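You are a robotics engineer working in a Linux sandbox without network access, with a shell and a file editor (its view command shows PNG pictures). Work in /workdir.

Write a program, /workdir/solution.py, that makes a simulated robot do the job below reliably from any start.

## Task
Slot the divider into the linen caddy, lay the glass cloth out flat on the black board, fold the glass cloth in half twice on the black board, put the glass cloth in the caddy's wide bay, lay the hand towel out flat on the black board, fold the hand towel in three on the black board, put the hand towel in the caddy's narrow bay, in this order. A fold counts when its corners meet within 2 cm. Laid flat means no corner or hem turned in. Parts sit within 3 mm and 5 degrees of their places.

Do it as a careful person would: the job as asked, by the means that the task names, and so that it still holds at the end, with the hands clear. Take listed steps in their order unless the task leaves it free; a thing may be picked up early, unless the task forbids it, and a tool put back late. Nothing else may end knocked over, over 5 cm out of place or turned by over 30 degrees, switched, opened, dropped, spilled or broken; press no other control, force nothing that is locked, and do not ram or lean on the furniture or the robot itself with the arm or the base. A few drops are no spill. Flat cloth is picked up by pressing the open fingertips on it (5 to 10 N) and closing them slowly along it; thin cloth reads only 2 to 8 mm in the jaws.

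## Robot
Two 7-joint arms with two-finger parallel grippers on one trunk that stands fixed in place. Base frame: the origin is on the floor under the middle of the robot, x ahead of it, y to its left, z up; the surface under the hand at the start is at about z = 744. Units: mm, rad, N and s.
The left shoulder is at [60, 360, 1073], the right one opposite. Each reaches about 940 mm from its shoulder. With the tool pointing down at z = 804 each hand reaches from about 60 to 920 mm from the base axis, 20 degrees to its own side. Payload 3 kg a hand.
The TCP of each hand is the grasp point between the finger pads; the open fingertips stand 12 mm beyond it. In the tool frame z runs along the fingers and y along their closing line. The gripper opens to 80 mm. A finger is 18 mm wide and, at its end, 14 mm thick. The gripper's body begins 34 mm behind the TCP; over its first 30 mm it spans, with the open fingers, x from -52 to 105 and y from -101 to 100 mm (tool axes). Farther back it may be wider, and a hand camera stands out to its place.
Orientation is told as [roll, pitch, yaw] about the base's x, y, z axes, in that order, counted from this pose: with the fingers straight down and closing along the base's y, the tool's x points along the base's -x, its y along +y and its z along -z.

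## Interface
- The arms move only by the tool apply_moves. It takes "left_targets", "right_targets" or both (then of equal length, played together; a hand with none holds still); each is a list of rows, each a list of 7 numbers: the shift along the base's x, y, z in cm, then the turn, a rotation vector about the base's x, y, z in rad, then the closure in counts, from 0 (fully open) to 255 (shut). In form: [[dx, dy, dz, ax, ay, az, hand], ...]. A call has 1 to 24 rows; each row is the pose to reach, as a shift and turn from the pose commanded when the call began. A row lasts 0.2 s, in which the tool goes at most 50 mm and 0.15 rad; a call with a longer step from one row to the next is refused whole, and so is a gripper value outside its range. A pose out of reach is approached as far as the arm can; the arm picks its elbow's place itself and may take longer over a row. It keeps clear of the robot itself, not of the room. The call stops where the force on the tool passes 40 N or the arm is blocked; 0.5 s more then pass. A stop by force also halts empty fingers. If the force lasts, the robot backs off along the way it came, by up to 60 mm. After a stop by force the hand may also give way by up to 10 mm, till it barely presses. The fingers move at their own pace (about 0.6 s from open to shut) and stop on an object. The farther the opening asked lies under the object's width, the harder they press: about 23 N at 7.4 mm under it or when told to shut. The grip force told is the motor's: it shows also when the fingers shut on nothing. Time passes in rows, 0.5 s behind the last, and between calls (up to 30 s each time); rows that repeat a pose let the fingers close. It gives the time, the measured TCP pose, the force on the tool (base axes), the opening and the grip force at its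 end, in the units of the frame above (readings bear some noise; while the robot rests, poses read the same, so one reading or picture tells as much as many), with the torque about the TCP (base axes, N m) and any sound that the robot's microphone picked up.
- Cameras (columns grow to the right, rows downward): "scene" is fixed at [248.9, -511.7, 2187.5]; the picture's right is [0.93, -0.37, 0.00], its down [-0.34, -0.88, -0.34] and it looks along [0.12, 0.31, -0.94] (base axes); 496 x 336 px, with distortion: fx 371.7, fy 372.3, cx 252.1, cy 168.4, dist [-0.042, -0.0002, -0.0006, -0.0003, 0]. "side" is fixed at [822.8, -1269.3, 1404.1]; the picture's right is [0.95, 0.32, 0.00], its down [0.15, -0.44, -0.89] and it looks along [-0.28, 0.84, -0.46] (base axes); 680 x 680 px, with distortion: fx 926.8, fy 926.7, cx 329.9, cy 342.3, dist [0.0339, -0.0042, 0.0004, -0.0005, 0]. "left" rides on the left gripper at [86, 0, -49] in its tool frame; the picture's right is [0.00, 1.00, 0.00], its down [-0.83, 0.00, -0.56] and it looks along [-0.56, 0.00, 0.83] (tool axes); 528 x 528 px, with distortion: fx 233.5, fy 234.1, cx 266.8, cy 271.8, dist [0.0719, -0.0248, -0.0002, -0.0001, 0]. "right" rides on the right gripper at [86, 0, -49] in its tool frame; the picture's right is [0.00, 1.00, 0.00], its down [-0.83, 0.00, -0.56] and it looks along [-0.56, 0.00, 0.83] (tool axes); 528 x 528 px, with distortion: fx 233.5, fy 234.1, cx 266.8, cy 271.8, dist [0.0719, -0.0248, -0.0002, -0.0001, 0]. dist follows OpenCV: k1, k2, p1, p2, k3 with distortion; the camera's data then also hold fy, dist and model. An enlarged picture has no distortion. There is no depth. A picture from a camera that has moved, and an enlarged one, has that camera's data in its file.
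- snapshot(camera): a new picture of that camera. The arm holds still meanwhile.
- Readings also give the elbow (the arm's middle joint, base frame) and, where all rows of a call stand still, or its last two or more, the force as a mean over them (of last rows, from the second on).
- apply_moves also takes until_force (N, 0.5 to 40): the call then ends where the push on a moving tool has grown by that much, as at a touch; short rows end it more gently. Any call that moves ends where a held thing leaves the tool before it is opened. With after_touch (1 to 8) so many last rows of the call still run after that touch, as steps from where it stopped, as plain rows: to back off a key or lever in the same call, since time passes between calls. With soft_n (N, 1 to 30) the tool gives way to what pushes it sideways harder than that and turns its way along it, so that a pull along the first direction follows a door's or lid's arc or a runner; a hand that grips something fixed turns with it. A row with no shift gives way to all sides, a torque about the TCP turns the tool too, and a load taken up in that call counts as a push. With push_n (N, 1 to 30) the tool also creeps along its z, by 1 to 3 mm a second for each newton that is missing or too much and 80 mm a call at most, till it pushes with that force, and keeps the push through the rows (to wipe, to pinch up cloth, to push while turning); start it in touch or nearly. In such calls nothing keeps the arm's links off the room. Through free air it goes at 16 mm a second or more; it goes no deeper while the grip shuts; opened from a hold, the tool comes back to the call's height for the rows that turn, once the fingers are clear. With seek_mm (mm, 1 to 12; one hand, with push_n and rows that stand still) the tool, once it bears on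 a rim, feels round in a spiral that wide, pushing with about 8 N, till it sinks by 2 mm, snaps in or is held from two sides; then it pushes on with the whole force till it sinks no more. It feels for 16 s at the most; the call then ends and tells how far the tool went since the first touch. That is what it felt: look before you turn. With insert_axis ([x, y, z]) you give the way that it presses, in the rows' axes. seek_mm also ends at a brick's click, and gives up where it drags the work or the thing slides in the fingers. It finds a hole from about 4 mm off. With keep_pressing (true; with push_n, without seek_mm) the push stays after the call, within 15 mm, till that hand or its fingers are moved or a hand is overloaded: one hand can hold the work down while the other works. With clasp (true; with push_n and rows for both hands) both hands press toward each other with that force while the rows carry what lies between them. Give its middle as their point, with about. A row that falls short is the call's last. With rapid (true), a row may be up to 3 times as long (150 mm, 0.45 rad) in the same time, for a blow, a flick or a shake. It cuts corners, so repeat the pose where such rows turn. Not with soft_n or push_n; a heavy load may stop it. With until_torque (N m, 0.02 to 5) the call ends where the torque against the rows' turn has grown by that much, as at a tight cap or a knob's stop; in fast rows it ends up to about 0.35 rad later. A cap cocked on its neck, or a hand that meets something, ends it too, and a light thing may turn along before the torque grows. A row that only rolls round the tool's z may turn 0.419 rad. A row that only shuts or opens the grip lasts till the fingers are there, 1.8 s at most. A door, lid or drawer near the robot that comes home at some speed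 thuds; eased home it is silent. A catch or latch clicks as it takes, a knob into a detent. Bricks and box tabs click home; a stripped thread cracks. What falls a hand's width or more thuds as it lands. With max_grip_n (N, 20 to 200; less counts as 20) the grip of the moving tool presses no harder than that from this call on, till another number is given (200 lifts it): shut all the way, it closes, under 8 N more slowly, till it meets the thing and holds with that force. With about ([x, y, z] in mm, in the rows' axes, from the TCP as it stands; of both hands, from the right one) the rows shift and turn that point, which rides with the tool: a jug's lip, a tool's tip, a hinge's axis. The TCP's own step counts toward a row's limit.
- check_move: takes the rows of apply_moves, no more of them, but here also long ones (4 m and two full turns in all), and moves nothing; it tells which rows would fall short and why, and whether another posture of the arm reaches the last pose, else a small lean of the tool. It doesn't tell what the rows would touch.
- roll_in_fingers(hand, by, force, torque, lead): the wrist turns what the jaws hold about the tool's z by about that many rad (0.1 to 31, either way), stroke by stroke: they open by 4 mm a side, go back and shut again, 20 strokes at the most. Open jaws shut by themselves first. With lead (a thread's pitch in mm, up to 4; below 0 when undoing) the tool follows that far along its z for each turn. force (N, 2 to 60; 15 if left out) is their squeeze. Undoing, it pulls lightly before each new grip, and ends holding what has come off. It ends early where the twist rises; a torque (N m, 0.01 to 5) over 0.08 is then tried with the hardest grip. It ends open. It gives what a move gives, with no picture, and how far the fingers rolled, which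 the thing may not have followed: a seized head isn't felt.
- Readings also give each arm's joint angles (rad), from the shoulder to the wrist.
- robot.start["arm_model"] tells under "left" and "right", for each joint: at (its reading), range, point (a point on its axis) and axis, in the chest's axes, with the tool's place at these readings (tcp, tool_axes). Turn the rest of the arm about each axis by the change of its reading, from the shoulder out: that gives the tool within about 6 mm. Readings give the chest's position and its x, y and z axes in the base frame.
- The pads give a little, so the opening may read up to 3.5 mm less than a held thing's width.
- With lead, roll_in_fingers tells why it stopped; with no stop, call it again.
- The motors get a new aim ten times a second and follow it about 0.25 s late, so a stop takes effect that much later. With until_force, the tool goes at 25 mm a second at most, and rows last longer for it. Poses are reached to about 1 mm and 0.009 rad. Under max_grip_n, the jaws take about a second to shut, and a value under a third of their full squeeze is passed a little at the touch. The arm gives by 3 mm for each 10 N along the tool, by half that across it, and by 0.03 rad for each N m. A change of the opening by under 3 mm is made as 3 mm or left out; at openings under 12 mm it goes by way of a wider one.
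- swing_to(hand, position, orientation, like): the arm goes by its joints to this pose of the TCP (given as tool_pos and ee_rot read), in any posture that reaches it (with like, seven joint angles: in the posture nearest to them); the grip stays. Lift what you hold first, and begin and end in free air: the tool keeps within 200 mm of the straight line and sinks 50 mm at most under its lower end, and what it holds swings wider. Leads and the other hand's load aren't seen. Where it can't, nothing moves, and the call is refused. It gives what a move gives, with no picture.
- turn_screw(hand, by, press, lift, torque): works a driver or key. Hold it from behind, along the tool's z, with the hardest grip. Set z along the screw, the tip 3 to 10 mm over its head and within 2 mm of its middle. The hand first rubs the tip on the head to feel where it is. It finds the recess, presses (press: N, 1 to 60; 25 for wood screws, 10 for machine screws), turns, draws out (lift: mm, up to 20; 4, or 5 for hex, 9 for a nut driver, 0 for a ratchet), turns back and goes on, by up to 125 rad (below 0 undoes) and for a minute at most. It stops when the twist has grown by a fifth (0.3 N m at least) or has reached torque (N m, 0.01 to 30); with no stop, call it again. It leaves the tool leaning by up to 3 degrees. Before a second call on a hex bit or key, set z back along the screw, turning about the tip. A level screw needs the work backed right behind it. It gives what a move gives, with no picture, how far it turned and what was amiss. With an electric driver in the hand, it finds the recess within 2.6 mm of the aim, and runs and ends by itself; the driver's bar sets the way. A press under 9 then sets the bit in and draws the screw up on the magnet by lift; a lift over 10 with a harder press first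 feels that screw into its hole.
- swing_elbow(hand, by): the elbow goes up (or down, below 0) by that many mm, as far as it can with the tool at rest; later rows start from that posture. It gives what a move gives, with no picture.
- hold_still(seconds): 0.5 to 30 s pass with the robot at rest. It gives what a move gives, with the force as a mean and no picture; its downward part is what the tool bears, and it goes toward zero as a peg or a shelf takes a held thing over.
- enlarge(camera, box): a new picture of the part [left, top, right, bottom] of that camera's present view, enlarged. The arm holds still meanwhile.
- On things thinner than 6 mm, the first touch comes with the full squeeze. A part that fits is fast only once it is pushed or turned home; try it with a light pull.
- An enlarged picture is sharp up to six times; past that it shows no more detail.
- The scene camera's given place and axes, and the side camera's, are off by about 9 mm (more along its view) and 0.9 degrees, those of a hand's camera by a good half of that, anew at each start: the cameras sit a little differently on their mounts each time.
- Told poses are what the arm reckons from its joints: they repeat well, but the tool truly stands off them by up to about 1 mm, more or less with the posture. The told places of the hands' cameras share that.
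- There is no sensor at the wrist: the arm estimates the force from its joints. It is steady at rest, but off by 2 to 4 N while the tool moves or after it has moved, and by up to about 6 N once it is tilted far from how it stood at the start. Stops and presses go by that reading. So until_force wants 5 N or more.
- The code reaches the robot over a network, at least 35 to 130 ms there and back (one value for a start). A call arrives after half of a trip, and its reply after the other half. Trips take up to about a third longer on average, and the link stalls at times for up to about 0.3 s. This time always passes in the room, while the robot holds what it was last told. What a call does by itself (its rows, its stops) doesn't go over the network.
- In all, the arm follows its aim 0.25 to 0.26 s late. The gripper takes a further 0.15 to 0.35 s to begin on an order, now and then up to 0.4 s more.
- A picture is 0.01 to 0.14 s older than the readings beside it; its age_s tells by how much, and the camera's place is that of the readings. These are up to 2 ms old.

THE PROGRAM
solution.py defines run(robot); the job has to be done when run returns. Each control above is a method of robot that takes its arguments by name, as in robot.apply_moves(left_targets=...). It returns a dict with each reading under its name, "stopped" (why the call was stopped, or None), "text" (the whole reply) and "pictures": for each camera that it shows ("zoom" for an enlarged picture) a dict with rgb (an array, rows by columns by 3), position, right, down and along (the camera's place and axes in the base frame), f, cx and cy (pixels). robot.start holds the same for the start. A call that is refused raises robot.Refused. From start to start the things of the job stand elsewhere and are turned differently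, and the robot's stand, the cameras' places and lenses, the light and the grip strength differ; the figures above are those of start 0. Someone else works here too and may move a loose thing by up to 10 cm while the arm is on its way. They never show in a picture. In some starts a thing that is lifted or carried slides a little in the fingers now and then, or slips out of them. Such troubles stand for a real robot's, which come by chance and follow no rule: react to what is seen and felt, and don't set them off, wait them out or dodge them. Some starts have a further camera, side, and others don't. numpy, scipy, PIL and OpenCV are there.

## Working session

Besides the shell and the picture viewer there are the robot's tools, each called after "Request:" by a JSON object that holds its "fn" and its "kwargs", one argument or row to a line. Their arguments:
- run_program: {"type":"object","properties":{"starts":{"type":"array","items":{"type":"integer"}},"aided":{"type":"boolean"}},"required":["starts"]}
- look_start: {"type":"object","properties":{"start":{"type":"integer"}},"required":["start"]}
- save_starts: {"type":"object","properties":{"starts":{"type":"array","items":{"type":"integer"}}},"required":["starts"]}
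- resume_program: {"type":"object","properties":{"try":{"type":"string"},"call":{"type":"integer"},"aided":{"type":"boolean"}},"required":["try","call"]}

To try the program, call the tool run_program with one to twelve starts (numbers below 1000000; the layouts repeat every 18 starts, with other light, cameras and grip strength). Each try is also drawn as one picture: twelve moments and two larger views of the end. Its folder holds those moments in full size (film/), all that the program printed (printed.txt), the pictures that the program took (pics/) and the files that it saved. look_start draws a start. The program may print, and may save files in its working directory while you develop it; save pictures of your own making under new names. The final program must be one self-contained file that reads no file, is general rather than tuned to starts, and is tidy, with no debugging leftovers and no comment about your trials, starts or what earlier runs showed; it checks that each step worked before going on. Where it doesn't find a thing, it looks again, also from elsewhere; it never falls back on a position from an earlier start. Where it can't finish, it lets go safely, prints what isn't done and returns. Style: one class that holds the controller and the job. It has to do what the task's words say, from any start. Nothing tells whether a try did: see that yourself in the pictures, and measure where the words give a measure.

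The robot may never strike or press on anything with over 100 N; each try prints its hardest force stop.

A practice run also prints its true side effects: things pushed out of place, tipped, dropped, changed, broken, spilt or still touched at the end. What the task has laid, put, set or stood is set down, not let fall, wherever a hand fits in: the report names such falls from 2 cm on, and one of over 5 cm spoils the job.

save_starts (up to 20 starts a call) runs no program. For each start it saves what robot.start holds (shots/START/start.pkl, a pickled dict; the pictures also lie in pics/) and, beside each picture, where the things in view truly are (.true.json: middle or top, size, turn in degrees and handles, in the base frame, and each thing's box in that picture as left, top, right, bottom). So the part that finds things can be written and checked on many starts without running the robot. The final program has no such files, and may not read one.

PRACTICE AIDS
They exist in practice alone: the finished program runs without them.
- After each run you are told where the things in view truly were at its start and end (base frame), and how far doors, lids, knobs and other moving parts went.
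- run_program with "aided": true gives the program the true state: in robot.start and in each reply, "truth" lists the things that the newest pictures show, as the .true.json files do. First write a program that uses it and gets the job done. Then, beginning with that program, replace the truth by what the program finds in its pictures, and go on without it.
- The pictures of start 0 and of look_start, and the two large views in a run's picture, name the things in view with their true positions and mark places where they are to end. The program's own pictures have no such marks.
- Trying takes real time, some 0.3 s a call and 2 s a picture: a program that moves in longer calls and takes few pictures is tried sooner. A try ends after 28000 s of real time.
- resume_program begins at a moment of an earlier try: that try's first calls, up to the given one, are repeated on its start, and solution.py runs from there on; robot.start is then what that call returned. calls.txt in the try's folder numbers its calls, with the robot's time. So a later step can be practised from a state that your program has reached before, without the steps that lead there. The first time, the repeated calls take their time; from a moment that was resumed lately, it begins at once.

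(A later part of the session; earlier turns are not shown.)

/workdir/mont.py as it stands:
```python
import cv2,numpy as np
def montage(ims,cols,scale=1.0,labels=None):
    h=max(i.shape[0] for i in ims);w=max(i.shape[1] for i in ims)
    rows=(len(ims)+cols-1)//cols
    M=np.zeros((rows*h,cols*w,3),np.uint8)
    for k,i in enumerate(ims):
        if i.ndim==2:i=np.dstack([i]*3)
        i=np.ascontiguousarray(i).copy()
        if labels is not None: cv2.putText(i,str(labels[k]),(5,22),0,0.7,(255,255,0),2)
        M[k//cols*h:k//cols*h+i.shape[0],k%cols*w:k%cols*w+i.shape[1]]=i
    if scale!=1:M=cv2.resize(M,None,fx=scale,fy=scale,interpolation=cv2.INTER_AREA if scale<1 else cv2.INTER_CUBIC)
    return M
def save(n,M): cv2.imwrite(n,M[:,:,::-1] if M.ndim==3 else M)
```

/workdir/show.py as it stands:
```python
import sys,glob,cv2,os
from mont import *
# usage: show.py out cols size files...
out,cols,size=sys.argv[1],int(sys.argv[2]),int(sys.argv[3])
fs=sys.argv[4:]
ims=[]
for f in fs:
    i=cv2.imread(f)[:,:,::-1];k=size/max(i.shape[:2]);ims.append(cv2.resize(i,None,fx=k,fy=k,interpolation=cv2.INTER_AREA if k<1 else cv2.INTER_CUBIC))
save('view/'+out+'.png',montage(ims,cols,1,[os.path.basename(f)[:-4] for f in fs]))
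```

Request:
{"fn": "run_program", "kwargs": {
  "starts": [0,2,5,6,10,12],
  "aided": true
}}

```text
start 0: the program ran to its end; ended at 60 s after 31 calls; force stops 0; side effects: none; picture: runs/004_start0/film.png
truly, at the start (base frame, mm): divider middle [645.0, -396.0, 766.0], turned 7.0 degrees; glass cloth middle [469.0, 423.0, 774.0], its own corners [[475.0, 414.0, 741.0], [467.0, 313.0, 750.0], [530.0, 410.0, 741.0], [394.0, 489.0, 741.0]], 13% lying open; black board top [525.0, 28.0, 744.0], turned -90.0 degrees; caddy's wide bay top [430.0, -486.0, 746.0], turned -90.0 degrees; hand towel middle [700.0, 366.0, 762.0], its own corners [[729.0, 361.0, 743.0], [747.0, 269.0, 770.0], [781.0, 346.0, 762.0], [716.0, 499.0, 747.0]], 31% lying open; caddy's narrow bay top [430.0, -301.0, 746.0], turned -90.0 degrees; linen caddy middle [430.0, -405.0, 767.0], turned -90.0 degrees
truly, at the end (base frame, mm): divider middle [645.0, -396.0, 766.0], turned 7.0 degrees; glass cloth middle [520.0, 53.0, 756.0], its own corners [[678.0, 140.0, 745.0], [605.0, -51.0, 745.0], [298.0, 3.0, 745.0], [573.0, 62.0, 795.0]], 34% lying open; black board top [525.0, 28.0, 744.0], turned -90.0 degrees; caddy's wide bay top [430.0, -486.0, 746.0], turned -90.0 degrees; hand towel middle [700.0, 366.0, 762.0], its own corners [[729.0, 361.0, 743.0], [747.0, 269.0, 770.0], [781.0, 346.0, 762.0], [716.0, 499.0, 747.0]], 31% lying open; caddy's narrow bay top [430.0, -301.0, 746.0], turned -90.0 degrees; linen caddy middle [430.0, -405.0, 767.0], turned -90.0 degrees
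0, 49.0, 745.0], [603.0, 64.0, 745.0], [430.0, 29.0, 752.0], [327.0, 58.0, 745.0]] 0.22
[27.9|199] pinched {'p': [578.7, 64.8, 759.0], 'f': [0.3, -1.0, 6.1], 'w': 1.6, 'ff': 23.4} [[530.0, 44.0, 745.0], [600.0, 56.0, 745.0], [435.0, 26.0, 753.0], [328.0, 58.0, 745.0]] 0.22
[29.1|208] lifted {'p': [577.5, 66.1, 856.7], 'f': [-0.5, 0.5, 0.2], 'w': 1.6, 'ff': 23.1} [[534.0, 46.0, 745.0], [589.0, 43.0, 836.0], [453.0, 11.0, 767.0], [330.0, 56.0, 745.0]] 0.22
[31.7|222] hang {'p': [655.2, 28.0, 1230.3], 'f': [-0.9, 0.1, 0.5], 'w': 1.6, 'ff': 23.0} [[640.0, -10.0, 934.0], [655.0, 0.0, 1207.0], [752.0, 27.0, 860.0], [658.0, 55.0, 745.0]] 0.12
[36.1|246] laid {'p': [335.0, 27.2, 775.2], 'f': [0.1, -0.1, 0.1], 'w': 1.6, 'ff': 22.7} [[503.0, 34.0, 746.0], [331.0, -2.0, 761.0], [623.0, -14.0, 745.0], [578.0, 50.0, 747.0]] 0.27
[37.4|252] open {'p': [334.8, 27.3, 774.7], 'f': [0.3, -0.9, -0.8], 'w': 39.6, 'ff': 0.0} [[503.0, 34.0, 746.0], [295.0, 9.0, 749.0], [623.0, -14.0, 745.0], [578.0, 50.0, 747.0]] 0.29
[39.9|259] look {'p': [575.5, 28.5, 1050.8], 'f': [1.8, 0.1, -0.2], 'w': 79.6, 'ff': 0.0} [[503.0, 34.0, 746.0], [296.0, 7.0, 748.0], [623.0, -14.0, 745.0], [578.0, 50.0, 747.0]] 0.29
[43.0|265] at corner 2 {'p': [611.7, -8.5, 759.4], 'f': [-1.3, 0.6, 2.3], 'w': 44.4, 'ff': 0.0} [[503.0, 34.0, 746.0], [296.0, 7.0, 748.0], [624.0, -12.0, 745.0], [579.0, 50.0, 746.0]] 0.29
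[47.9|285] pinched {'p': [612.2, -9.6, 759.0], 'f': [-0.2, -0.4, 5.8], 'w': 1.8, 'ff': 13.1} [[518.0, 27.0, 746.0], [310.0, -2.0, 748.0], [613.0, -9.0, 761.0], [594.0, 42.0, 746.0]] 0.28
[49.1|290] lifted {'p': [611.2, -7.9, 856.2], 'f': [0.8, 0.3, -0.6], 'w': 1.8, 'ff': 13.1} [[546.0, 5.0, 756.0], [329.0, -23.0, 748.0], [612.0, -7.0, 858.0], [610.0, 57.0, 745.0]] 0.29
[51.9|307] hang {'p': [654.8, 28.0, 1230.2], 'f': [-1.0, -0.9, 0.4], 'w': 1.8, 'ff': 13.3} [[674.0, 139.0, 745.0], [729.0, -47.0, 830.0], [655.0, 29.0, 1232.0], [682.0, 48.0, 941.0]] 0.11
[56.2|327] laid {'p': [336.0, 27.4, 774.6], 'f': [-0.8, 0.2, 1.2], 'w': 1.8, 'ff': 12.9} [[678.0, 140.0, 745.0], [605.0, -51.0, 745.0], [337.0, 27.0, 776.0], [573.0, 62.0, 795.0]] 0.33
[57.4|332] open {'p': [335.8, 27.3, 774.7], 'f': [-0.7, 0.1, 1.2], 'w': 39.8, 'ff': 0.0} [[678.0, 140.0, 745.0], [605.0, -51.0, 745.0], [321.0, 9.0, 785.0], [573.0, 62.0, 795.0]] 0.33
[60.1|336] look {'p': [574.9, 28.4, 1050.2], 'f': [0.5, -0.1, 2.4], 'w': 80.0, 'ff': 0.0} [[678.0, 140.0, 745.0], [605.0, -51.0, 745.0], [298.0, 3.0, 745.0], [573.0, 62.0, 795.0]] 0.34

start 2: the program ran to its end; ended at 59 s after 31 calls; force stops 0; side effects: none; picture: runs/004_start2/film.png
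truly, at the start (base frame, mm): divider middle [679.0, -410.0, 766.0], turned 25.0 degrees; glass cloth middle [446.0, 412.0, 773.0], its own corners [[464.0, 391.0, 746.0], [438.0, 306.0, 741.0], [524.0, 419.0, 741.0], [400.0, 519.0, 741.0]], 14% lying open; black board top [525.0, 28.0, 744.0], turned -90.0 degrees; caddy's wide bay top [430.0, -486.0, 746.0], turned -90.0 degrees; hand towel middle [697.0, 413.0, 762.0], its own corners [[724.0, 406.0, 743.0], [745.0, 325.0, 776.0], [770.0, 378.0, 763.0], [723.0, 533.0, 746.0]], 29% lying open; caddy's narrow bay top [430.0, -301.0, 746.0], turned -90.0 degrees
truly, at the end (base frame, mm): divider middle [679.0, -410.0, 766.0], turned 25.0 degrees; glass cloth middle [409.0, 20.0, 758.0], its own corners [[507.0, 44.0, 745.0], [578.0, 37.0, 756.0], [451.0, -21.0, 751.0], [445.0, 86.0, 762.0]], 25% lying open; black board top [525.0, 28.0, 744.0], turned -90.0 degrees; caddy's wide bay top [430.0, -486.0, 746.0], turned -90.0 degrees; hand towel middle [697.0, 413.0, 762.0], its own corners [[724.0, 406.0, 743.0], [745.0, 325.0, 776.0], [770.0, 378.0, 763.0], [723.0, 533.0, 746.0]], 29% lying open; caddy's narrow bay top [430.0, -301.0, 746.0], turned -90.0 degrees; linen caddy middle [430.0, -405.0, 767.0], turned -90.0 degrees
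f': 0.0} [[486.0, 49.0, 745.0], [564.0, 23.0, 745.0], [469.0, -8.0, 762.0], [419.0, 65.0, 763.0]] 0.21
[28.3|200] pinched {'p': [543.7, 29.8, 758.9], 'f': [0.4, 2.1, 6.7], 'w': 0.0, 'ff': 15.6} [[487.0, 48.0, 745.0], [561.0, 14.0, 745.0], [468.0, -9.0, 762.0], [419.0, 65.0, 762.0]] 0.2
[29.6|207] lifted {'p': [543.2, 31.2, 857.6], 'f': [1.0, 1.7, 0.2], 'w': 0.0, 'ff': 15.7} [[487.0, 48.0, 746.0], [568.0, 25.0, 745.0], [468.0, -9.0, 762.0], [419.0, 65.0, 763.0]] 0.21
[32.2|212] hang {'p': [655.9, 28.2, 1229.7], 'f': [1.2, 1.0, 0.5], 'w': 0.0, 'ff': 15.4} [[487.0, 48.0, 746.0], [568.0, 25.0, 745.0], [468.0, -9.0, 762.0], [419.0, 65.0, 763.0]] 0.21
[36.5|221] laid {'p': [334.7, 27.8, 776.2], 'f': [0.3, 1.6, 3.2], 'w': 0.0, 'ff': 15.0} [[486.0, 49.0, 746.0], [568.0, 25.0, 745.0], [442.0, -8.0, 769.0], [418.0, 64.0, 763.0]] 0.22
[37.6|229] open {'p': [334.7, 27.9, 775.7], 'f': [0.6, 1.8, 1.5], 'w': 40.0, 'ff': 0.1} [[486.0, 48.0, 747.0], [567.0, 25.0, 745.0], [437.0, -9.0, 758.0], [439.0, 66.0, 762.0]] 0.23
[40.1|235] look {'p': [574.3, 28.6, 1049.6], 'f': [2.1, 2.4, -1.0], 'w': 79.9, 'ff': 0.1} [[486.0, 48.0, 746.0], [568.0, 25.0, 745.0], [438.0, -10.0, 757.0], [439.0, 66.0, 762.0]] 0.23
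[43.5|242] at corner 1 {'p': [556.6, 24.0, 761.4], 'f': [2.0, 2.3, 2.0], 'w': 45.1, 'ff': 0.1} [[487.0, 48.0, 745.0], [568.0, 34.0, 746.0], [439.0, -12.0, 756.0], [439.0, 66.0, 761.0]] 0.23
[46.4|259] pinched {'p': [557.2, 23.9, 759.1], 'f': [0.5, 2.3, 7.1], 'w': 0.0, 'ff': 14.6} [[508.0, 44.0, 745.0], [565.0, 39.0, 748.0], [462.0, -16.0, 753.0], [449.0, 83.0, 761.0]] 0.23
[47.5|263] lifted {'p': [554.7, 26.1, 857.2], 'f': [0.8, 2.0, -0.3], 'w': 0.0, 'ff': 14.3} [[508.0, 44.0, 745.0], [579.0, 37.0, 756.0], [461.0, -16.0, 753.0], [449.0, 83.0, 761.0]] 0.23
[50.8|267] hang {'p': [655.5, 28.1, 1230.1], 'f': [1.2, 1.6, 1.5], 'w': 0.0, 'ff': 15.1} [[508.0, 44.0, 745.0], [579.0, 37.0, 756.0], [461.0, -16.0, 753.0], [449.0, 83.0, 761.0]] 0.23
[55.0|276] laid {'p': [334.5, 27.1, 775.2], 'f': [1.4, 2.9, 0.9], 'w': 0.0, 'ff': 14.6} [[508.0, 44.0, 745.0], [578.0, 37.0, 756.0], [450.0, -17.0, 754.0], [449.0, 82.0, 761.0]] 0.24
[56.2|281] open {'p': [334.7, 27.4, 775.2], 'f': [1.7, 2.0, 0.3], 'w': 40.0, 'ff': 0.1} [[507.0, 44.0, 746.0], [578.0, 37.0, 756.0], [450.0, -19.0, 752.0], [446.0, 85.0, 761.0]] 0.24
[58.7|287] look {'p': [575.4, 28.0, 1050.1], 'f': [1.6, 1.9, -0.1], 'w': 79.9, 'ff': 0.0} [[507.0, 44.0, 745.0], [578.0, 37.0, 756.0], [451.0, -21.0, 751.0], [445.0, 86.0, 762.0]] 0.25

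start 5: the program ran to its end; ended at 53 s after 31 calls; force stops 0; side effects: none; picture: runs/004_start5/film.png
truly, at the start (base frame, mm): divider middle [681.0, -437.0, 766.0], turned 3.0 degrees; glass cloth middle [505.0, 351.0, 768.0], its own corners [[517.0, 324.0, 745.0], [472.0, 247.0, 745.0], [569.0, 341.0, 741.0], [565.0, 497.0, 743.0]], 15% lying open; black board top [575.0, -22.0, 744.0], turned -90.0 degrees; caddy's wide bay top [480.0, -536.0, 746.0], turned -90.0 degrees; hand towel middle [737.0, 348.0, 757.0], its own corners [[763.0, 327.0, 743.0], [731.0, 230.0, 763.0], [806.0, 263.0, 750.0], [816.0, 477.0, 748.0]], 37% lying open; caddy's narrow bay top [480.0, -351.0, 746.0], turned -90.0 degrees; linen caddy middle [480.0, -455.0, 767.0], turned -90.0 degrees
truly, at the end (base frame, mm): divider middle [681.0, -437.0, 766.0], turned 3.0 degrees; glass cloth middle [669.0, -22.0, 766.0], its own corners [[774.0, -99.0, 745.0], [694.0, -106.0, 749.0], [649.0, 42.0, 767.0], [631.0, 56.0, 745.0]], 17% lying open; black board top [575.0, -22.0, 744.0], turned -90.0 degrees; caddy's wide bay top [480.0, -536.0, 746.0], turned -90.0 degrees; hand towel middle [737.0, 348.0, 757.0], its own corners [[763.0, 327.0, 743.0], [731.0, 230.0, 763.0], [806.0, 263.0, 750.0], [816.0, 477.0, 748.0]], 37% lying open; caddy's narrow bay top [480.0, -351.0, 746.0], turned -90.0 degrees; linen caddy middle [480.0, -455.0, 767.0], turned -90.0 degrees
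-75.0, 762.0], [561.0, 48.0, 758.0]] 0.27
[28.4|195] pinched {'p': [661.5, 2.5, 758.8], 'f': [-0.2, 0.5, 6.5], 'w': 1.9, 'ff': 40.2} [[683.0, -2.0, 745.0], [640.0, -84.0, 745.0], [495.0, -76.0, 761.0], [563.0, 47.0, 755.0]] 0.27
[29.5|205] lifted {'p': [659.3, 5.0, 855.1], 'f': [-0.4, 1.6, -2.6], 'w': 1.9, 'ff': 40.1} [[680.0, -6.0, 835.0], [650.0, -98.0, 745.0], [506.0, -76.0, 761.0], [582.0, 47.0, 766.0]] 0.27
[32.2|226] hang {'p': [697.5, -17.9, 1167.6], 'f': [-0.6, 0.3, -1.3], 'w': 1.9, 'ff': 39.9} [[716.0, -29.0, 1143.0], [755.0, -67.0, 932.0], [645.0, 39.0, 931.0], [626.0, 62.0, 818.0]] 0.1
[33.0|233] laid {'p': [697.9, -17.8, 1166.9], 'f': [-1.0, 0.3, -1.2], 'w': 1.9, 'ff': 40.0} [[717.0, -29.0, 1142.0], [700.0, -104.0, 927.0], [648.0, 36.0, 930.0], [630.0, 58.0, 816.0]] 0.09
[34.4|241] open {'p': [697.9, -17.8, 1166.6], 'f': [-0.7, 0.4, -0.6], 'w': 39.8, 'ff': 0.0} [[774.0, -99.0, 745.0], [694.0, -106.0, 749.0], [649.0, 42.0, 767.0], [631.0, 56.0, 745.0]] 0.17
[39.5|249] look {'p': [624.3, -21.9, 1049.8], 'f': [0.5, 1.4, 0.3], 'w': 79.9, 'ff': 0.0} [[774.0, -99.0, 745.0], [694.0, -106.0, 749.0], [649.0, 42.0, 767.0], [631.0, 56.0, 745.0]] 0.17
[41.4|254] at corner 0 {'p': [716.1, -67.6, 903.5], 'f': [-0.9, 0.9, -1.0], 'w': 44.9, 'ff': 0.0} [[774.0, -99.0, 745.0], [694.0, -106.0, 749.0], [649.0, 42.0, 767.0], [631.0, 56.0, 745.0]] 0.17
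[43.8|259] pinched {'p': [713.2, -68.3, 887.9], 'f': [-0.2, -0.2, 0.0], 'w': 0.0, 'ff': 30.7} [[774.0, -99.0, 745.0], [694.0, -106.0, 749.0], [649.0, 42.0, 767.0], [631.0, 56.0, 745.0]] 0.17
[44.7|260] lifted {'p': [715.9, -69.5, 886.5], 'f': [-0.9, 1.6, 1.0], 'w': 0.0, 'ff': 31.1} [[774.0, -99.0, 745.0], [694.0, -106.0, 749.0], [649.0, 42.0, 767.0], [631.0, 56.0, 745.0]] 0.17
[46.4|265] hang {'p': [709.1, -43.8, 1068.6], 'f': [-1.5, 1.4, 0.3], 'w': 0.0, 'ff': 31.3} [[774.0, -99.0, 745.0], [694.0, -106.0, 749.0], [649.0, 42.0, 767.0], [631.0, 56.0, 745.0]] 0.17
[47.2|268] laid {'p': [706.9, -41.0, 1078.8], 'f': [-0.5, 1.7, -0.2], 'w': 0.0, 'ff': 31.6} [[774.0, -99.0, 745.0], [694.0, -106.0, 749.0], [649.0, 42.0, 767.0], [631.0, 56.0, 745.0]] 0.17
[48.6|270] open {'p': [706.9, -40.7, 1079.6], 'f': [-0.6, 1.7, -0.3], 'w': 40.1, 'ff': 0.1} [[774.0, -99.0, 745.0], [694.0, -106.0, 749.0], [649.0, 42.0, 767.0], [631.0, 56.0, 745.0]] 0.17
[53.2|274] look {'p': [624.7, -21.7, 1049.5], 'f': [-1.0, 2.0, -0.5], 'w': 79.9, 'ff': 0.2} [[774.0, -99.0, 745.0], [694.0, -106.0, 749.0], [649.0, 42.0, 767.0], [631.0, 56.0, 745.0]] 0.17

start 6: the program ran to its end; ended at 59 s after 31 calls; force stops 0; side effects: none; picture: runs/004_start6/film.png
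truly, at the start (base frame, mm): divider middle [829.0, -372.0, 766.0], turned 25.0 degrees; glass cloth middle [477.0, 387.0, 768.0], its own corners [[490.0, 366.0, 741.0], [478.0, 276.0, 747.0], [532.0, 379.0, 741.0], [437.0, 478.0, 778.0]], 15% lying open; black board top [625.0, 28.0, 744.0], turned -90.0 degrees; caddy's wide bay top [530.0, -486.0, 746.0], turned -90.0 degrees; hand towel middle [790.0, 422.0, 760.0], its own corners [[817.0, 403.0, 743.0], [775.0, 311.0, 765.0], [831.0, 356.0, 760.0], [867.0, 541.0, 749.0]], 31% lying open; caddy's narrow bay top [530.0, -301.0, 746.0], turned -90.0 degrees; linen caddy middle [530.0, -405.0, 767.0], turned -90.0 degrees
truly, at the end (base frame, mm): divider middle [829.0, -372.0, 766.0], turned 25.0 degrees; glass cloth middle [477.0, 387.0, 768.0], its own corners [[490.0, 366.0, 741.0], [478.0, 276.0, 747.0], [532.0, 379.0, 741.0], [437.0, 478.0, 778.0]], 15% lying open; black board top [625.0, 28.0, 744.0], turned -90.0 degrees; caddy's wide bay top [530.0, -486.0, 746.0], turned -90.0 degrees; hand towel middle [715.0, 44.0, 763.0], its own corners [[657.0, 50.0, 747.0], [698.0, -11.0, 747.0], [656.0, 137.0, 747.0], [814.0, 104.0, 755.0]], 27% lying open; caddy's narrow bay top [530.0, -301.0, 746.0], turned -90.0 degrees; linen caddy middle [530.0, -405.0, 767.0], turned -90.0 degrees
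0, 747.0], [491.0, -42.0, 769.0], [533.0, 134.0, 754.0]] 0.35
[27.5|141] pinched {'p': [530.1, 42.7, 761.8], 'f': [-0.2, 1.6, 6.5], 'w': 2.8, 'ff': 25.8} [[555.0, 54.0, 747.0], [521.0, -92.0, 747.0], [491.0, -47.0, 769.0], [543.0, 117.0, 753.0]] 0.34
[28.7|147] lifted {'p': [529.4, 43.2, 857.5], 'f': [0.2, -0.9, 1.0], 'w': 2.6, 'ff': 26.0} [[562.0, 44.0, 747.0], [516.0, -99.0, 747.0], [515.0, -34.0, 773.0], [541.0, 37.0, 760.0]] 0.3
[31.5|161] hang {'p': [720.3, 30.9, 1172.9], 'f': [-1.5, -0.8, 0.3], 'w': 2.5, 'ff': 25.9} [[671.0, 54.0, 805.0], [706.0, -26.0, 788.0], [666.0, 124.0, 1094.0], [741.0, 6.0, 1085.0]] 0.12
[32.3|168] laid {'p': [720.4, 30.8, 1172.8], 'f': [-1.5, -0.8, 0.4], 'w': 2.5, 'ff': 26.5} [[662.0, 30.0, 805.0], [729.0, -15.0, 788.0], [706.0, 95.0, 1063.0], [749.0, 16.0, 1086.0]] 0.13
[33.5|174] open {'p': [720.4, 30.8, 1172.9], 'f': [-1.6, -0.8, 0.9], 'w': 39.5, 'ff': 0.0} [[657.0, 50.0, 747.0], [695.0, -12.0, 747.0], [626.0, 118.0, 747.0], [798.0, 89.0, 751.0]] 0.23
[38.3|182] look {'p': [664.8, 28.5, 1041.3], 'f': [0.5, 0.7, 1.5], 'w': 79.5, 'ff': 0.0} [[657.0, 50.0, 747.0], [695.0, -12.0, 746.0], [626.0, 118.0, 747.0], [798.0, 89.0, 751.0]] 0.23
[41.1|189] at corner 3 {'p': [788.3, 83.0, 766.0], 'f': [-2.1, 2.2, 13.9], 'w': 44.5, 'ff': 0.2} [[657.0, 50.0, 747.0], [696.0, -12.0, 747.0], [640.0, 131.0, 747.0], [798.0, 91.0, 752.0]] 0.24
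[48.3|224] pinched {'p': [787.4, 82.1, 767.5], 'f': [0.8, -1.8, 6.7], 'w': 0.0, 'ff': 9.2} [[658.0, 50.0, 747.0], [698.0, -11.0, 747.0], [657.0, 137.0, 747.0], [798.0, 90.0, 752.0]] 0.27
[49.6|229] lifted {'p': [787.4, 83.7, 856.7], 'f': [0.9, -2.5, 0.4], 'w': 0.0, 'ff': 9.2} [[657.0, 50.0, 747.0], [698.0, -11.0, 747.0], [656.0, 137.0, 747.0], [814.0, 104.0, 755.0]] 0.27
[51.5|233] hang {'p': [765.1, 48.1, 1095.0], 'f': [2.2, -0.9, 0.9], 'w': 0.0, 'ff': 9.2} [[657.0, 50.0, 747.0], [698.0, -11.0, 747.0], [656.0, 137.0, 747.0], [814.0, 104.0, 755.0]] 0.27
[52.3|236] laid {'p': [763.7, 48.8, 1098.8], 'f': [0.5, -1.4, 0.7], 'w': 0.0, 'ff': 9.0} [[657.0, 50.0, 747.0], [698.0, -11.0, 747.0], [656.0, 137.0, 747.0], [814.0, 104.0, 755.0]] 0.27
[53.7|238] open {'p': [763.8, 48.6, 1098.7], 'f': [0.6, -1.5, 0.7], 'w': 40.0, 'ff': 0.1} [[657.0, 50.0, 747.0], [698.0, -11.0, 747.0], [656.0, 137.0, 747.0], [814.0, 104.0, 755.0]] 0.27
[58.5|244] look {'p': [664.6, 27.4, 1041.1], 'f': [-1.8, -0.5, -0.7], 'w': 80.0, 'ff': 0.0} [[657.0, 50.0, 747.0], [698.0, -11.0, 747.0], [656.0, 137.0, 747.0], [814.0, 104.0, 755.0]] 0.27

start 10: the program ran to its end; ended at 62 s after 31 calls; force stops 0; side effects: none; picture: runs/004_start10/film.png
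truly, at the start (base frame, mm): divider middle [689.0, -471.0, 766.0], turned 0.0 degrees; glass cloth middle [434.0, 329.0, 771.0], its own corners [[458.0, 302.0, 741.0], [445.0, 220.0, 763.0], [493.0, 317.0, 741.0], [393.0, 435.0, 741.0]], 13% lying open; black board top [525.0, -72.0, 744.0], turned -90.0 degrees; caddy's wide bay top [430.0, -586.0, 746.0], turned -90.0 degrees; hand towel middle [696.0, 296.0, 757.0], its own corners [[728.0, 293.0, 743.0], [760.0, 194.0, 759.0], [804.0, 276.0, 756.0], [662.0, 448.0, 748.0]], 36% lying open; caddy's narrow bay top [430.0, -401.0, 746.0], turned -90.0 degrees; linen caddy middle [430.0, -505.0, 767.0], turned -90.0 degrees
truly, at the end (base frame, mm): divider middle [689.0, -471.0, 766.0], turned 0.0 degrees; glass cloth middle [434.0, 329.0, 771.0], its own corners [[458.0, 302.0, 741.0], [445.0, 220.0, 763.0], [493.0, 317.0, 741.0], [393.0, 435.0, 741.0]], 13% lying open; black board top [525.0, -72.0, 744.0], turned -90.0 degrees; caddy's wide bay top [430.0, -586.0, 746.0], turned -90.0 degrees; hand towel middle [426.0, -79.0, 761.0], its own corners [[420.0, -78.0, 747.0], [312.0, -58.0, 778.0], [476.0, -136.0, 769.0], [524.0, -64.0, 755.0]], 30% lying open; caddy's narrow bay top [430.0, -401.0, 746.0], turned -90.0 degrees; linen caddy middle [430.0, -505.0, 767.0], turned -90.0 degrees
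, 753.0]] 0.31
[29.4|139] pinched {'p': [451.7, -150.0, 760.0], 'f': [-1.1, -0.6, 7.2], 'w': 5.0, 'ff': 2.5} [[434.0, -18.0, 751.0], [477.0, -162.0, 747.0], [445.0, -54.0, 771.0], [470.0, -60.0, 754.0]] 0.3
[30.6|145] lifted {'p': [450.4, -147.1, 856.9], 'f': [1.0, 1.1, -0.4], 'w': 2.4, 'ff': 22.1} [[433.0, -17.0, 749.0], [477.0, -149.0, 838.0], [448.0, -62.0, 794.0], [471.0, -59.0, 753.0]] 0.28
[33.8|163] hang {'p': [637.5, -77.7, 1199.3], 'f': [1.1, 1.8, 0.1], 'w': 2.4, 'ff': 21.6} [[648.0, -25.0, 1014.0], [651.0, -52.0, 1182.0], [682.0, -59.0, 856.0], [610.0, -149.0, 792.0]] 0.13
[35.0|170] laid {'p': [645.4, -74.4, 1193.6], 'f': [-0.1, 0.9, 0.0], 'w': 2.4, 'ff': 22.0} [[662.0, -15.0, 1012.0], [659.0, -49.0, 1177.0], [702.0, -78.0, 853.0], [616.0, -133.0, 784.0]] 0.13
[36.2|177] open {'p': [645.3, -74.3, 1193.7], 'f': [-0.3, 0.9, 0.1], 'w': 39.6, 'ff': 0.1} [[623.0, 25.0, 756.0], [721.0, -108.0, 779.0], [700.0, -86.0, 747.0], [649.0, -152.0, 755.0]] 0.25
[41.2|185] look {'p': [575.1, -71.2, 1049.7], 'f': [1.8, 1.0, -0.6], 'w': 79.4, 'ff': 0.1} [[623.0, 25.0, 756.0], [721.0, -108.0, 779.0], [700.0, -86.0, 747.0], [649.0, -152.0, 755.0]] 0.25
[45.2|195] at corner 1 {'p': [711.4, -104.5, 771.0], 'f': [-1.0, 0.9, 14.2], 'w': 44.4, 'ff': 0.2} [[624.0, 25.0, 755.0], [718.0, -109.0, 770.0], [700.0, -88.0, 745.0], [649.0, -153.0, 752.0]] 0.25
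[49.0|217] pinched {'p': [710.1, -105.2, 771.8], 'f': [0.0, 0.0, 7.2], 'w': 7.9, 'ff': 16.1} [[622.0, 28.0, 752.0], [712.0, -108.0, 769.0], [712.0, -91.0, 745.0], [652.0, -153.0, 754.0]] 0.26
[50.6|225] lifted {'p': [709.4, -103.6, 855.3], 'f': [0.9, 2.0, -0.1], 'w': 4.8, 'ff': 22.7} [[621.0, 30.0, 752.0], [707.0, -111.0, 864.0], [719.0, -86.0, 749.0], [652.0, -153.0, 754.0]] 0.25
[53.9|240] hang {'p': [663.0, -76.9, 1157.8], 'f': [0.6, 1.4, -0.8], 'w': 4.3, 'ff': 21.8} [[580.0, -117.0, 944.0], [671.0, -80.0, 1167.0], [718.0, -95.0, 979.0], [609.0, -89.0, 839.0]] 0.13
[57.8|260] laid {'p': [335.7, -71.5, 775.3], 'f': [1.1, 0.3, 1.8], 'w': 4.3, 'ff': 21.9} [[420.0, -78.0, 747.0], [344.0, -74.0, 784.0], [475.0, -135.0, 774.0], [524.0, -64.0, 755.0]] 0.29
[59.0|264] open {'p': [335.6, -71.5, 775.0], 'f': [0.6, 0.3, 0.3], 'w': 40.3, 'ff': 0.0} [[420.0, -78.0, 747.0], [322.0, -67.0, 787.0], [476.0, -136.0, 770.0], [524.0, -64.0, 754.0]] 0.3
[61.7|270] look {'p': [575.2, -71.6, 1049.7], 'f': [1.0, -0.6, -1.5], 'w': 79.9, 'ff': 0.0} [[420.0, -78.0, 747.0], [312.0, -58.0, 778.0], [476.0, -136.0, 769.0], [524.0, -64.0, 755.0]] 0.3

start 12: the program ran to its end; ended at 63 s after 31 calls; force stops 0; side effects: none; picture: runs/004_start12/film.png
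truly, at the start (base frame, mm): divider middle [705.0, -406.0, 766.0], turned 17.0 degrees; glass cloth middle [414.0, 381.0, 768.0], its own corners [[434.0, 350.0, 741.0], [419.0, 260.0, 760.0], [463.0, 356.0, 748.0], [398.0, 530.0, 742.0]], 15% lying open; black board top [575.0, -22.0, 744.0], turned -90.0 degrees; caddy's wide bay top [480.0, -536.0, 746.0], turned -90.0 degrees; hand towel middle [704.0, 357.0, 762.0], its own corners [[733.0, 353.0, 743.0], [758.0, 263.0, 772.0], [783.0, 341.0, 761.0], [714.0, 493.0, 748.0]], 32% lying open; caddy's narrow bay top [480.0, -351.0, 746.0], turned -90.0 degrees; linen caddy middle [480.0, -455.0, 767.0], turned -90.0 degrees
truly, at the end (base frame, mm): divider middle [705.0, -406.0, 766.0], turned 17.0 degrees; glass cloth middle [414.0, 381.0, 768.0], its own corners [[434.0, 350.0, 741.0], [419.0, 260.0, 760.0], [463.0, 356.0, 748.0], [398.0, 530.0, 742.0]], 15% lying open; black board top [575.0, -22.0, 744.0], turned -90.0 degrees; caddy's wide bay top [480.0, -536.0, 746.0], turned -90.0 degrees; hand towel middle [706.0, 2.0, 769.0], its own corners [[731.0, 87.0, 747.0], [797.0, -14.0, 748.0], [730.0, 15.0, 747.0], [618.0, 25.0, 747.0]], 22% lying open; caddy's narrow bay top [480.0, -351.0, 746.0], turned -90.0 degrees; linen caddy middle [480.0, -455.0, 767.0], turned -90.0 degrees
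2.0, 784.0], [525.0, -35.0, 747.0]] 0.23
[31.8|162] pinched {'p': [498.4, -35.6, 765.2], 'f': [1.1, -3.7, 7.1], 'w': 2.8, 'ff': 12.9} [[503.0, 29.0, 747.0], [523.0, -87.0, 747.0], [484.0, -49.0, 787.0], [525.0, -30.0, 747.0]] 0.22
[32.9|168] lifted {'p': [495.6, -33.6, 857.4], 'f': [2.7, -2.0, -0.5], 'w': 2.8, 'ff': 11.9} [[505.0, 39.0, 747.0], [510.0, -15.0, 792.0], [467.0, -39.0, 857.0], [529.0, -20.0, 747.0]] 0.21
[35.5|182] hang {'p': [681.5, -22.9, 1189.6], 'f': [-0.6, -1.6, -0.1], 'w': 2.8, 'ff': 12.6} [[741.0, -10.0, 1049.0], [705.0, 0.0, 1129.0], [655.0, -37.0, 826.0], [581.0, -69.0, 800.0]] 0.14
[36.4|187] laid {'p': [681.8, -23.1, 1187.5], 'f': [0.1, -1.8, 0.2], 'w': 2.8, 'ff': 12.3} [[709.0, -54.0, 1041.0], [713.0, -12.0, 1129.0], [672.0, -41.0, 825.0], [621.0, -19.0, 787.0]] 0.12
[37.5|194] open {'p': [682.5, -22.7, 1187.5], 'f': [0.4, -2.2, 1.0], 'w': 39.7, 'ff': 0.0} [[765.0, 33.0, 747.0], [736.0, -127.0, 747.0], [671.0, -56.0, 747.0], [560.0, -73.0, 747.0]] 0.29
[42.4|202] look {'p': [624.9, -21.8, 1049.3], 'f': [2.1, -0.3, -1.2], 'w': 79.7, 'ff': 0.0} [[765.0, 33.0, 747.0], [736.0, -127.0, 747.0], [671.0, -56.0, 747.0], [560.0, -73.0, 747.0]] 0.29
[45.2|208] at corner 0 {'p': [754.8, 25.9, 762.4], 'f': [0.7, -1.4, 2.9], 'w': 44.6, 'ff': 0.1} [[767.0, 33.0, 747.0], [737.0, -127.0, 747.0], [671.0, -56.0, 747.0], [560.0, -73.0, 747.0]] 0.3
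[52.6|236] pinched {'p': [754.7, 25.7, 761.3], 'f': [0.2, -2.3, 6.9], 'w': 8.4, 'ff': 4.1} [[756.0, 29.0, 746.0], [746.0, -124.0, 747.0], [671.0, -56.0, 747.0], [560.0, -74.0, 747.0]] 0.31
[53.7|242] lifted {'p': [754.4, 28.2, 855.6], 'f': [0.4, 1.2, 0.8], 'w': 2.5, 'ff': 22.3} [[779.0, 37.0, 804.0], [778.0, -93.0, 747.0], [671.0, -56.0, 747.0], [560.0, -74.0, 747.0]] 0.31
[55.9|252] hang {'p': [714.9, -10.1, 1141.9], 'f': [0.0, -1.4, 0.4], 'w': 2.5, 'ff': 22.2} [[743.0, 13.0, 1117.0], [758.0, -7.0, 979.0], [735.0, -21.0, 747.0], [626.0, 40.0, 787.0]] 0.13
[56.7|257] laid {'p': [714.0, -10.2, 1145.9], 'f': [-0.4, -0.7, 0.0], 'w': 2.5, 'ff': 22.7} [[704.0, 47.0, 1114.0], [701.0, 36.0, 988.0], [733.0, 15.0, 747.0], [630.0, -45.0, 789.0]] 0.14
[58.0|262] open {'p': [714.0, -10.2, 1145.9], 'f': [-0.3, -0.8, 0.5], 'w': 39.4, 'ff': 0.0} [[731.0, 87.0, 747.0], [797.0, -14.0, 748.0], [730.0, 15.0, 747.0], [618.0, 25.0, 747.0]] 0.22
[63.0|271] look {'p': [624.5, -21.3, 1049.6], 'f': [3.0, -2.3, -2.2], 'w': 79.4, 'ff': 0.1} [[731.0, 87.0, 747.0], [797.0, -14.0, 748.0], [730.0, 15.0, 747.0], [618.0, 25.0, 747.0]] 0.22
```

```bash
cd /workdir; ls runs
```

```text
002_start0
003_start0
004_start0
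004_start10
004_start12
004_start2
004_start5
004_start6
```

```bash
cd /workdir; grep -h stopped runs/004*/printed.txt | cut -c1-400 | head -8; ls runs/004_start0/pics/*.png | tail -n +5; python3 show.py a 5 400 $(ls runs/004_start0/pics/*.png | tail -n +5) $(ls runs/004_start10/pics/*.png | tail -n +5)
```

```text
runs/004_start0/pics/007_side.png
runs/004_start0/pics/012_left.png
runs/004_start0/pics/014_left.png
runs/004_start0/pics/018_left.png
runs/004_start0/pics/021_side.png
runs/004_start0/pics/026_left.png
runs/004_start0/pics/029_left.png
runs/004_start0/pics/033_left.png
runs/004_start0/pics/035_side.png
runs/004_start0/pics/040_left.png
```

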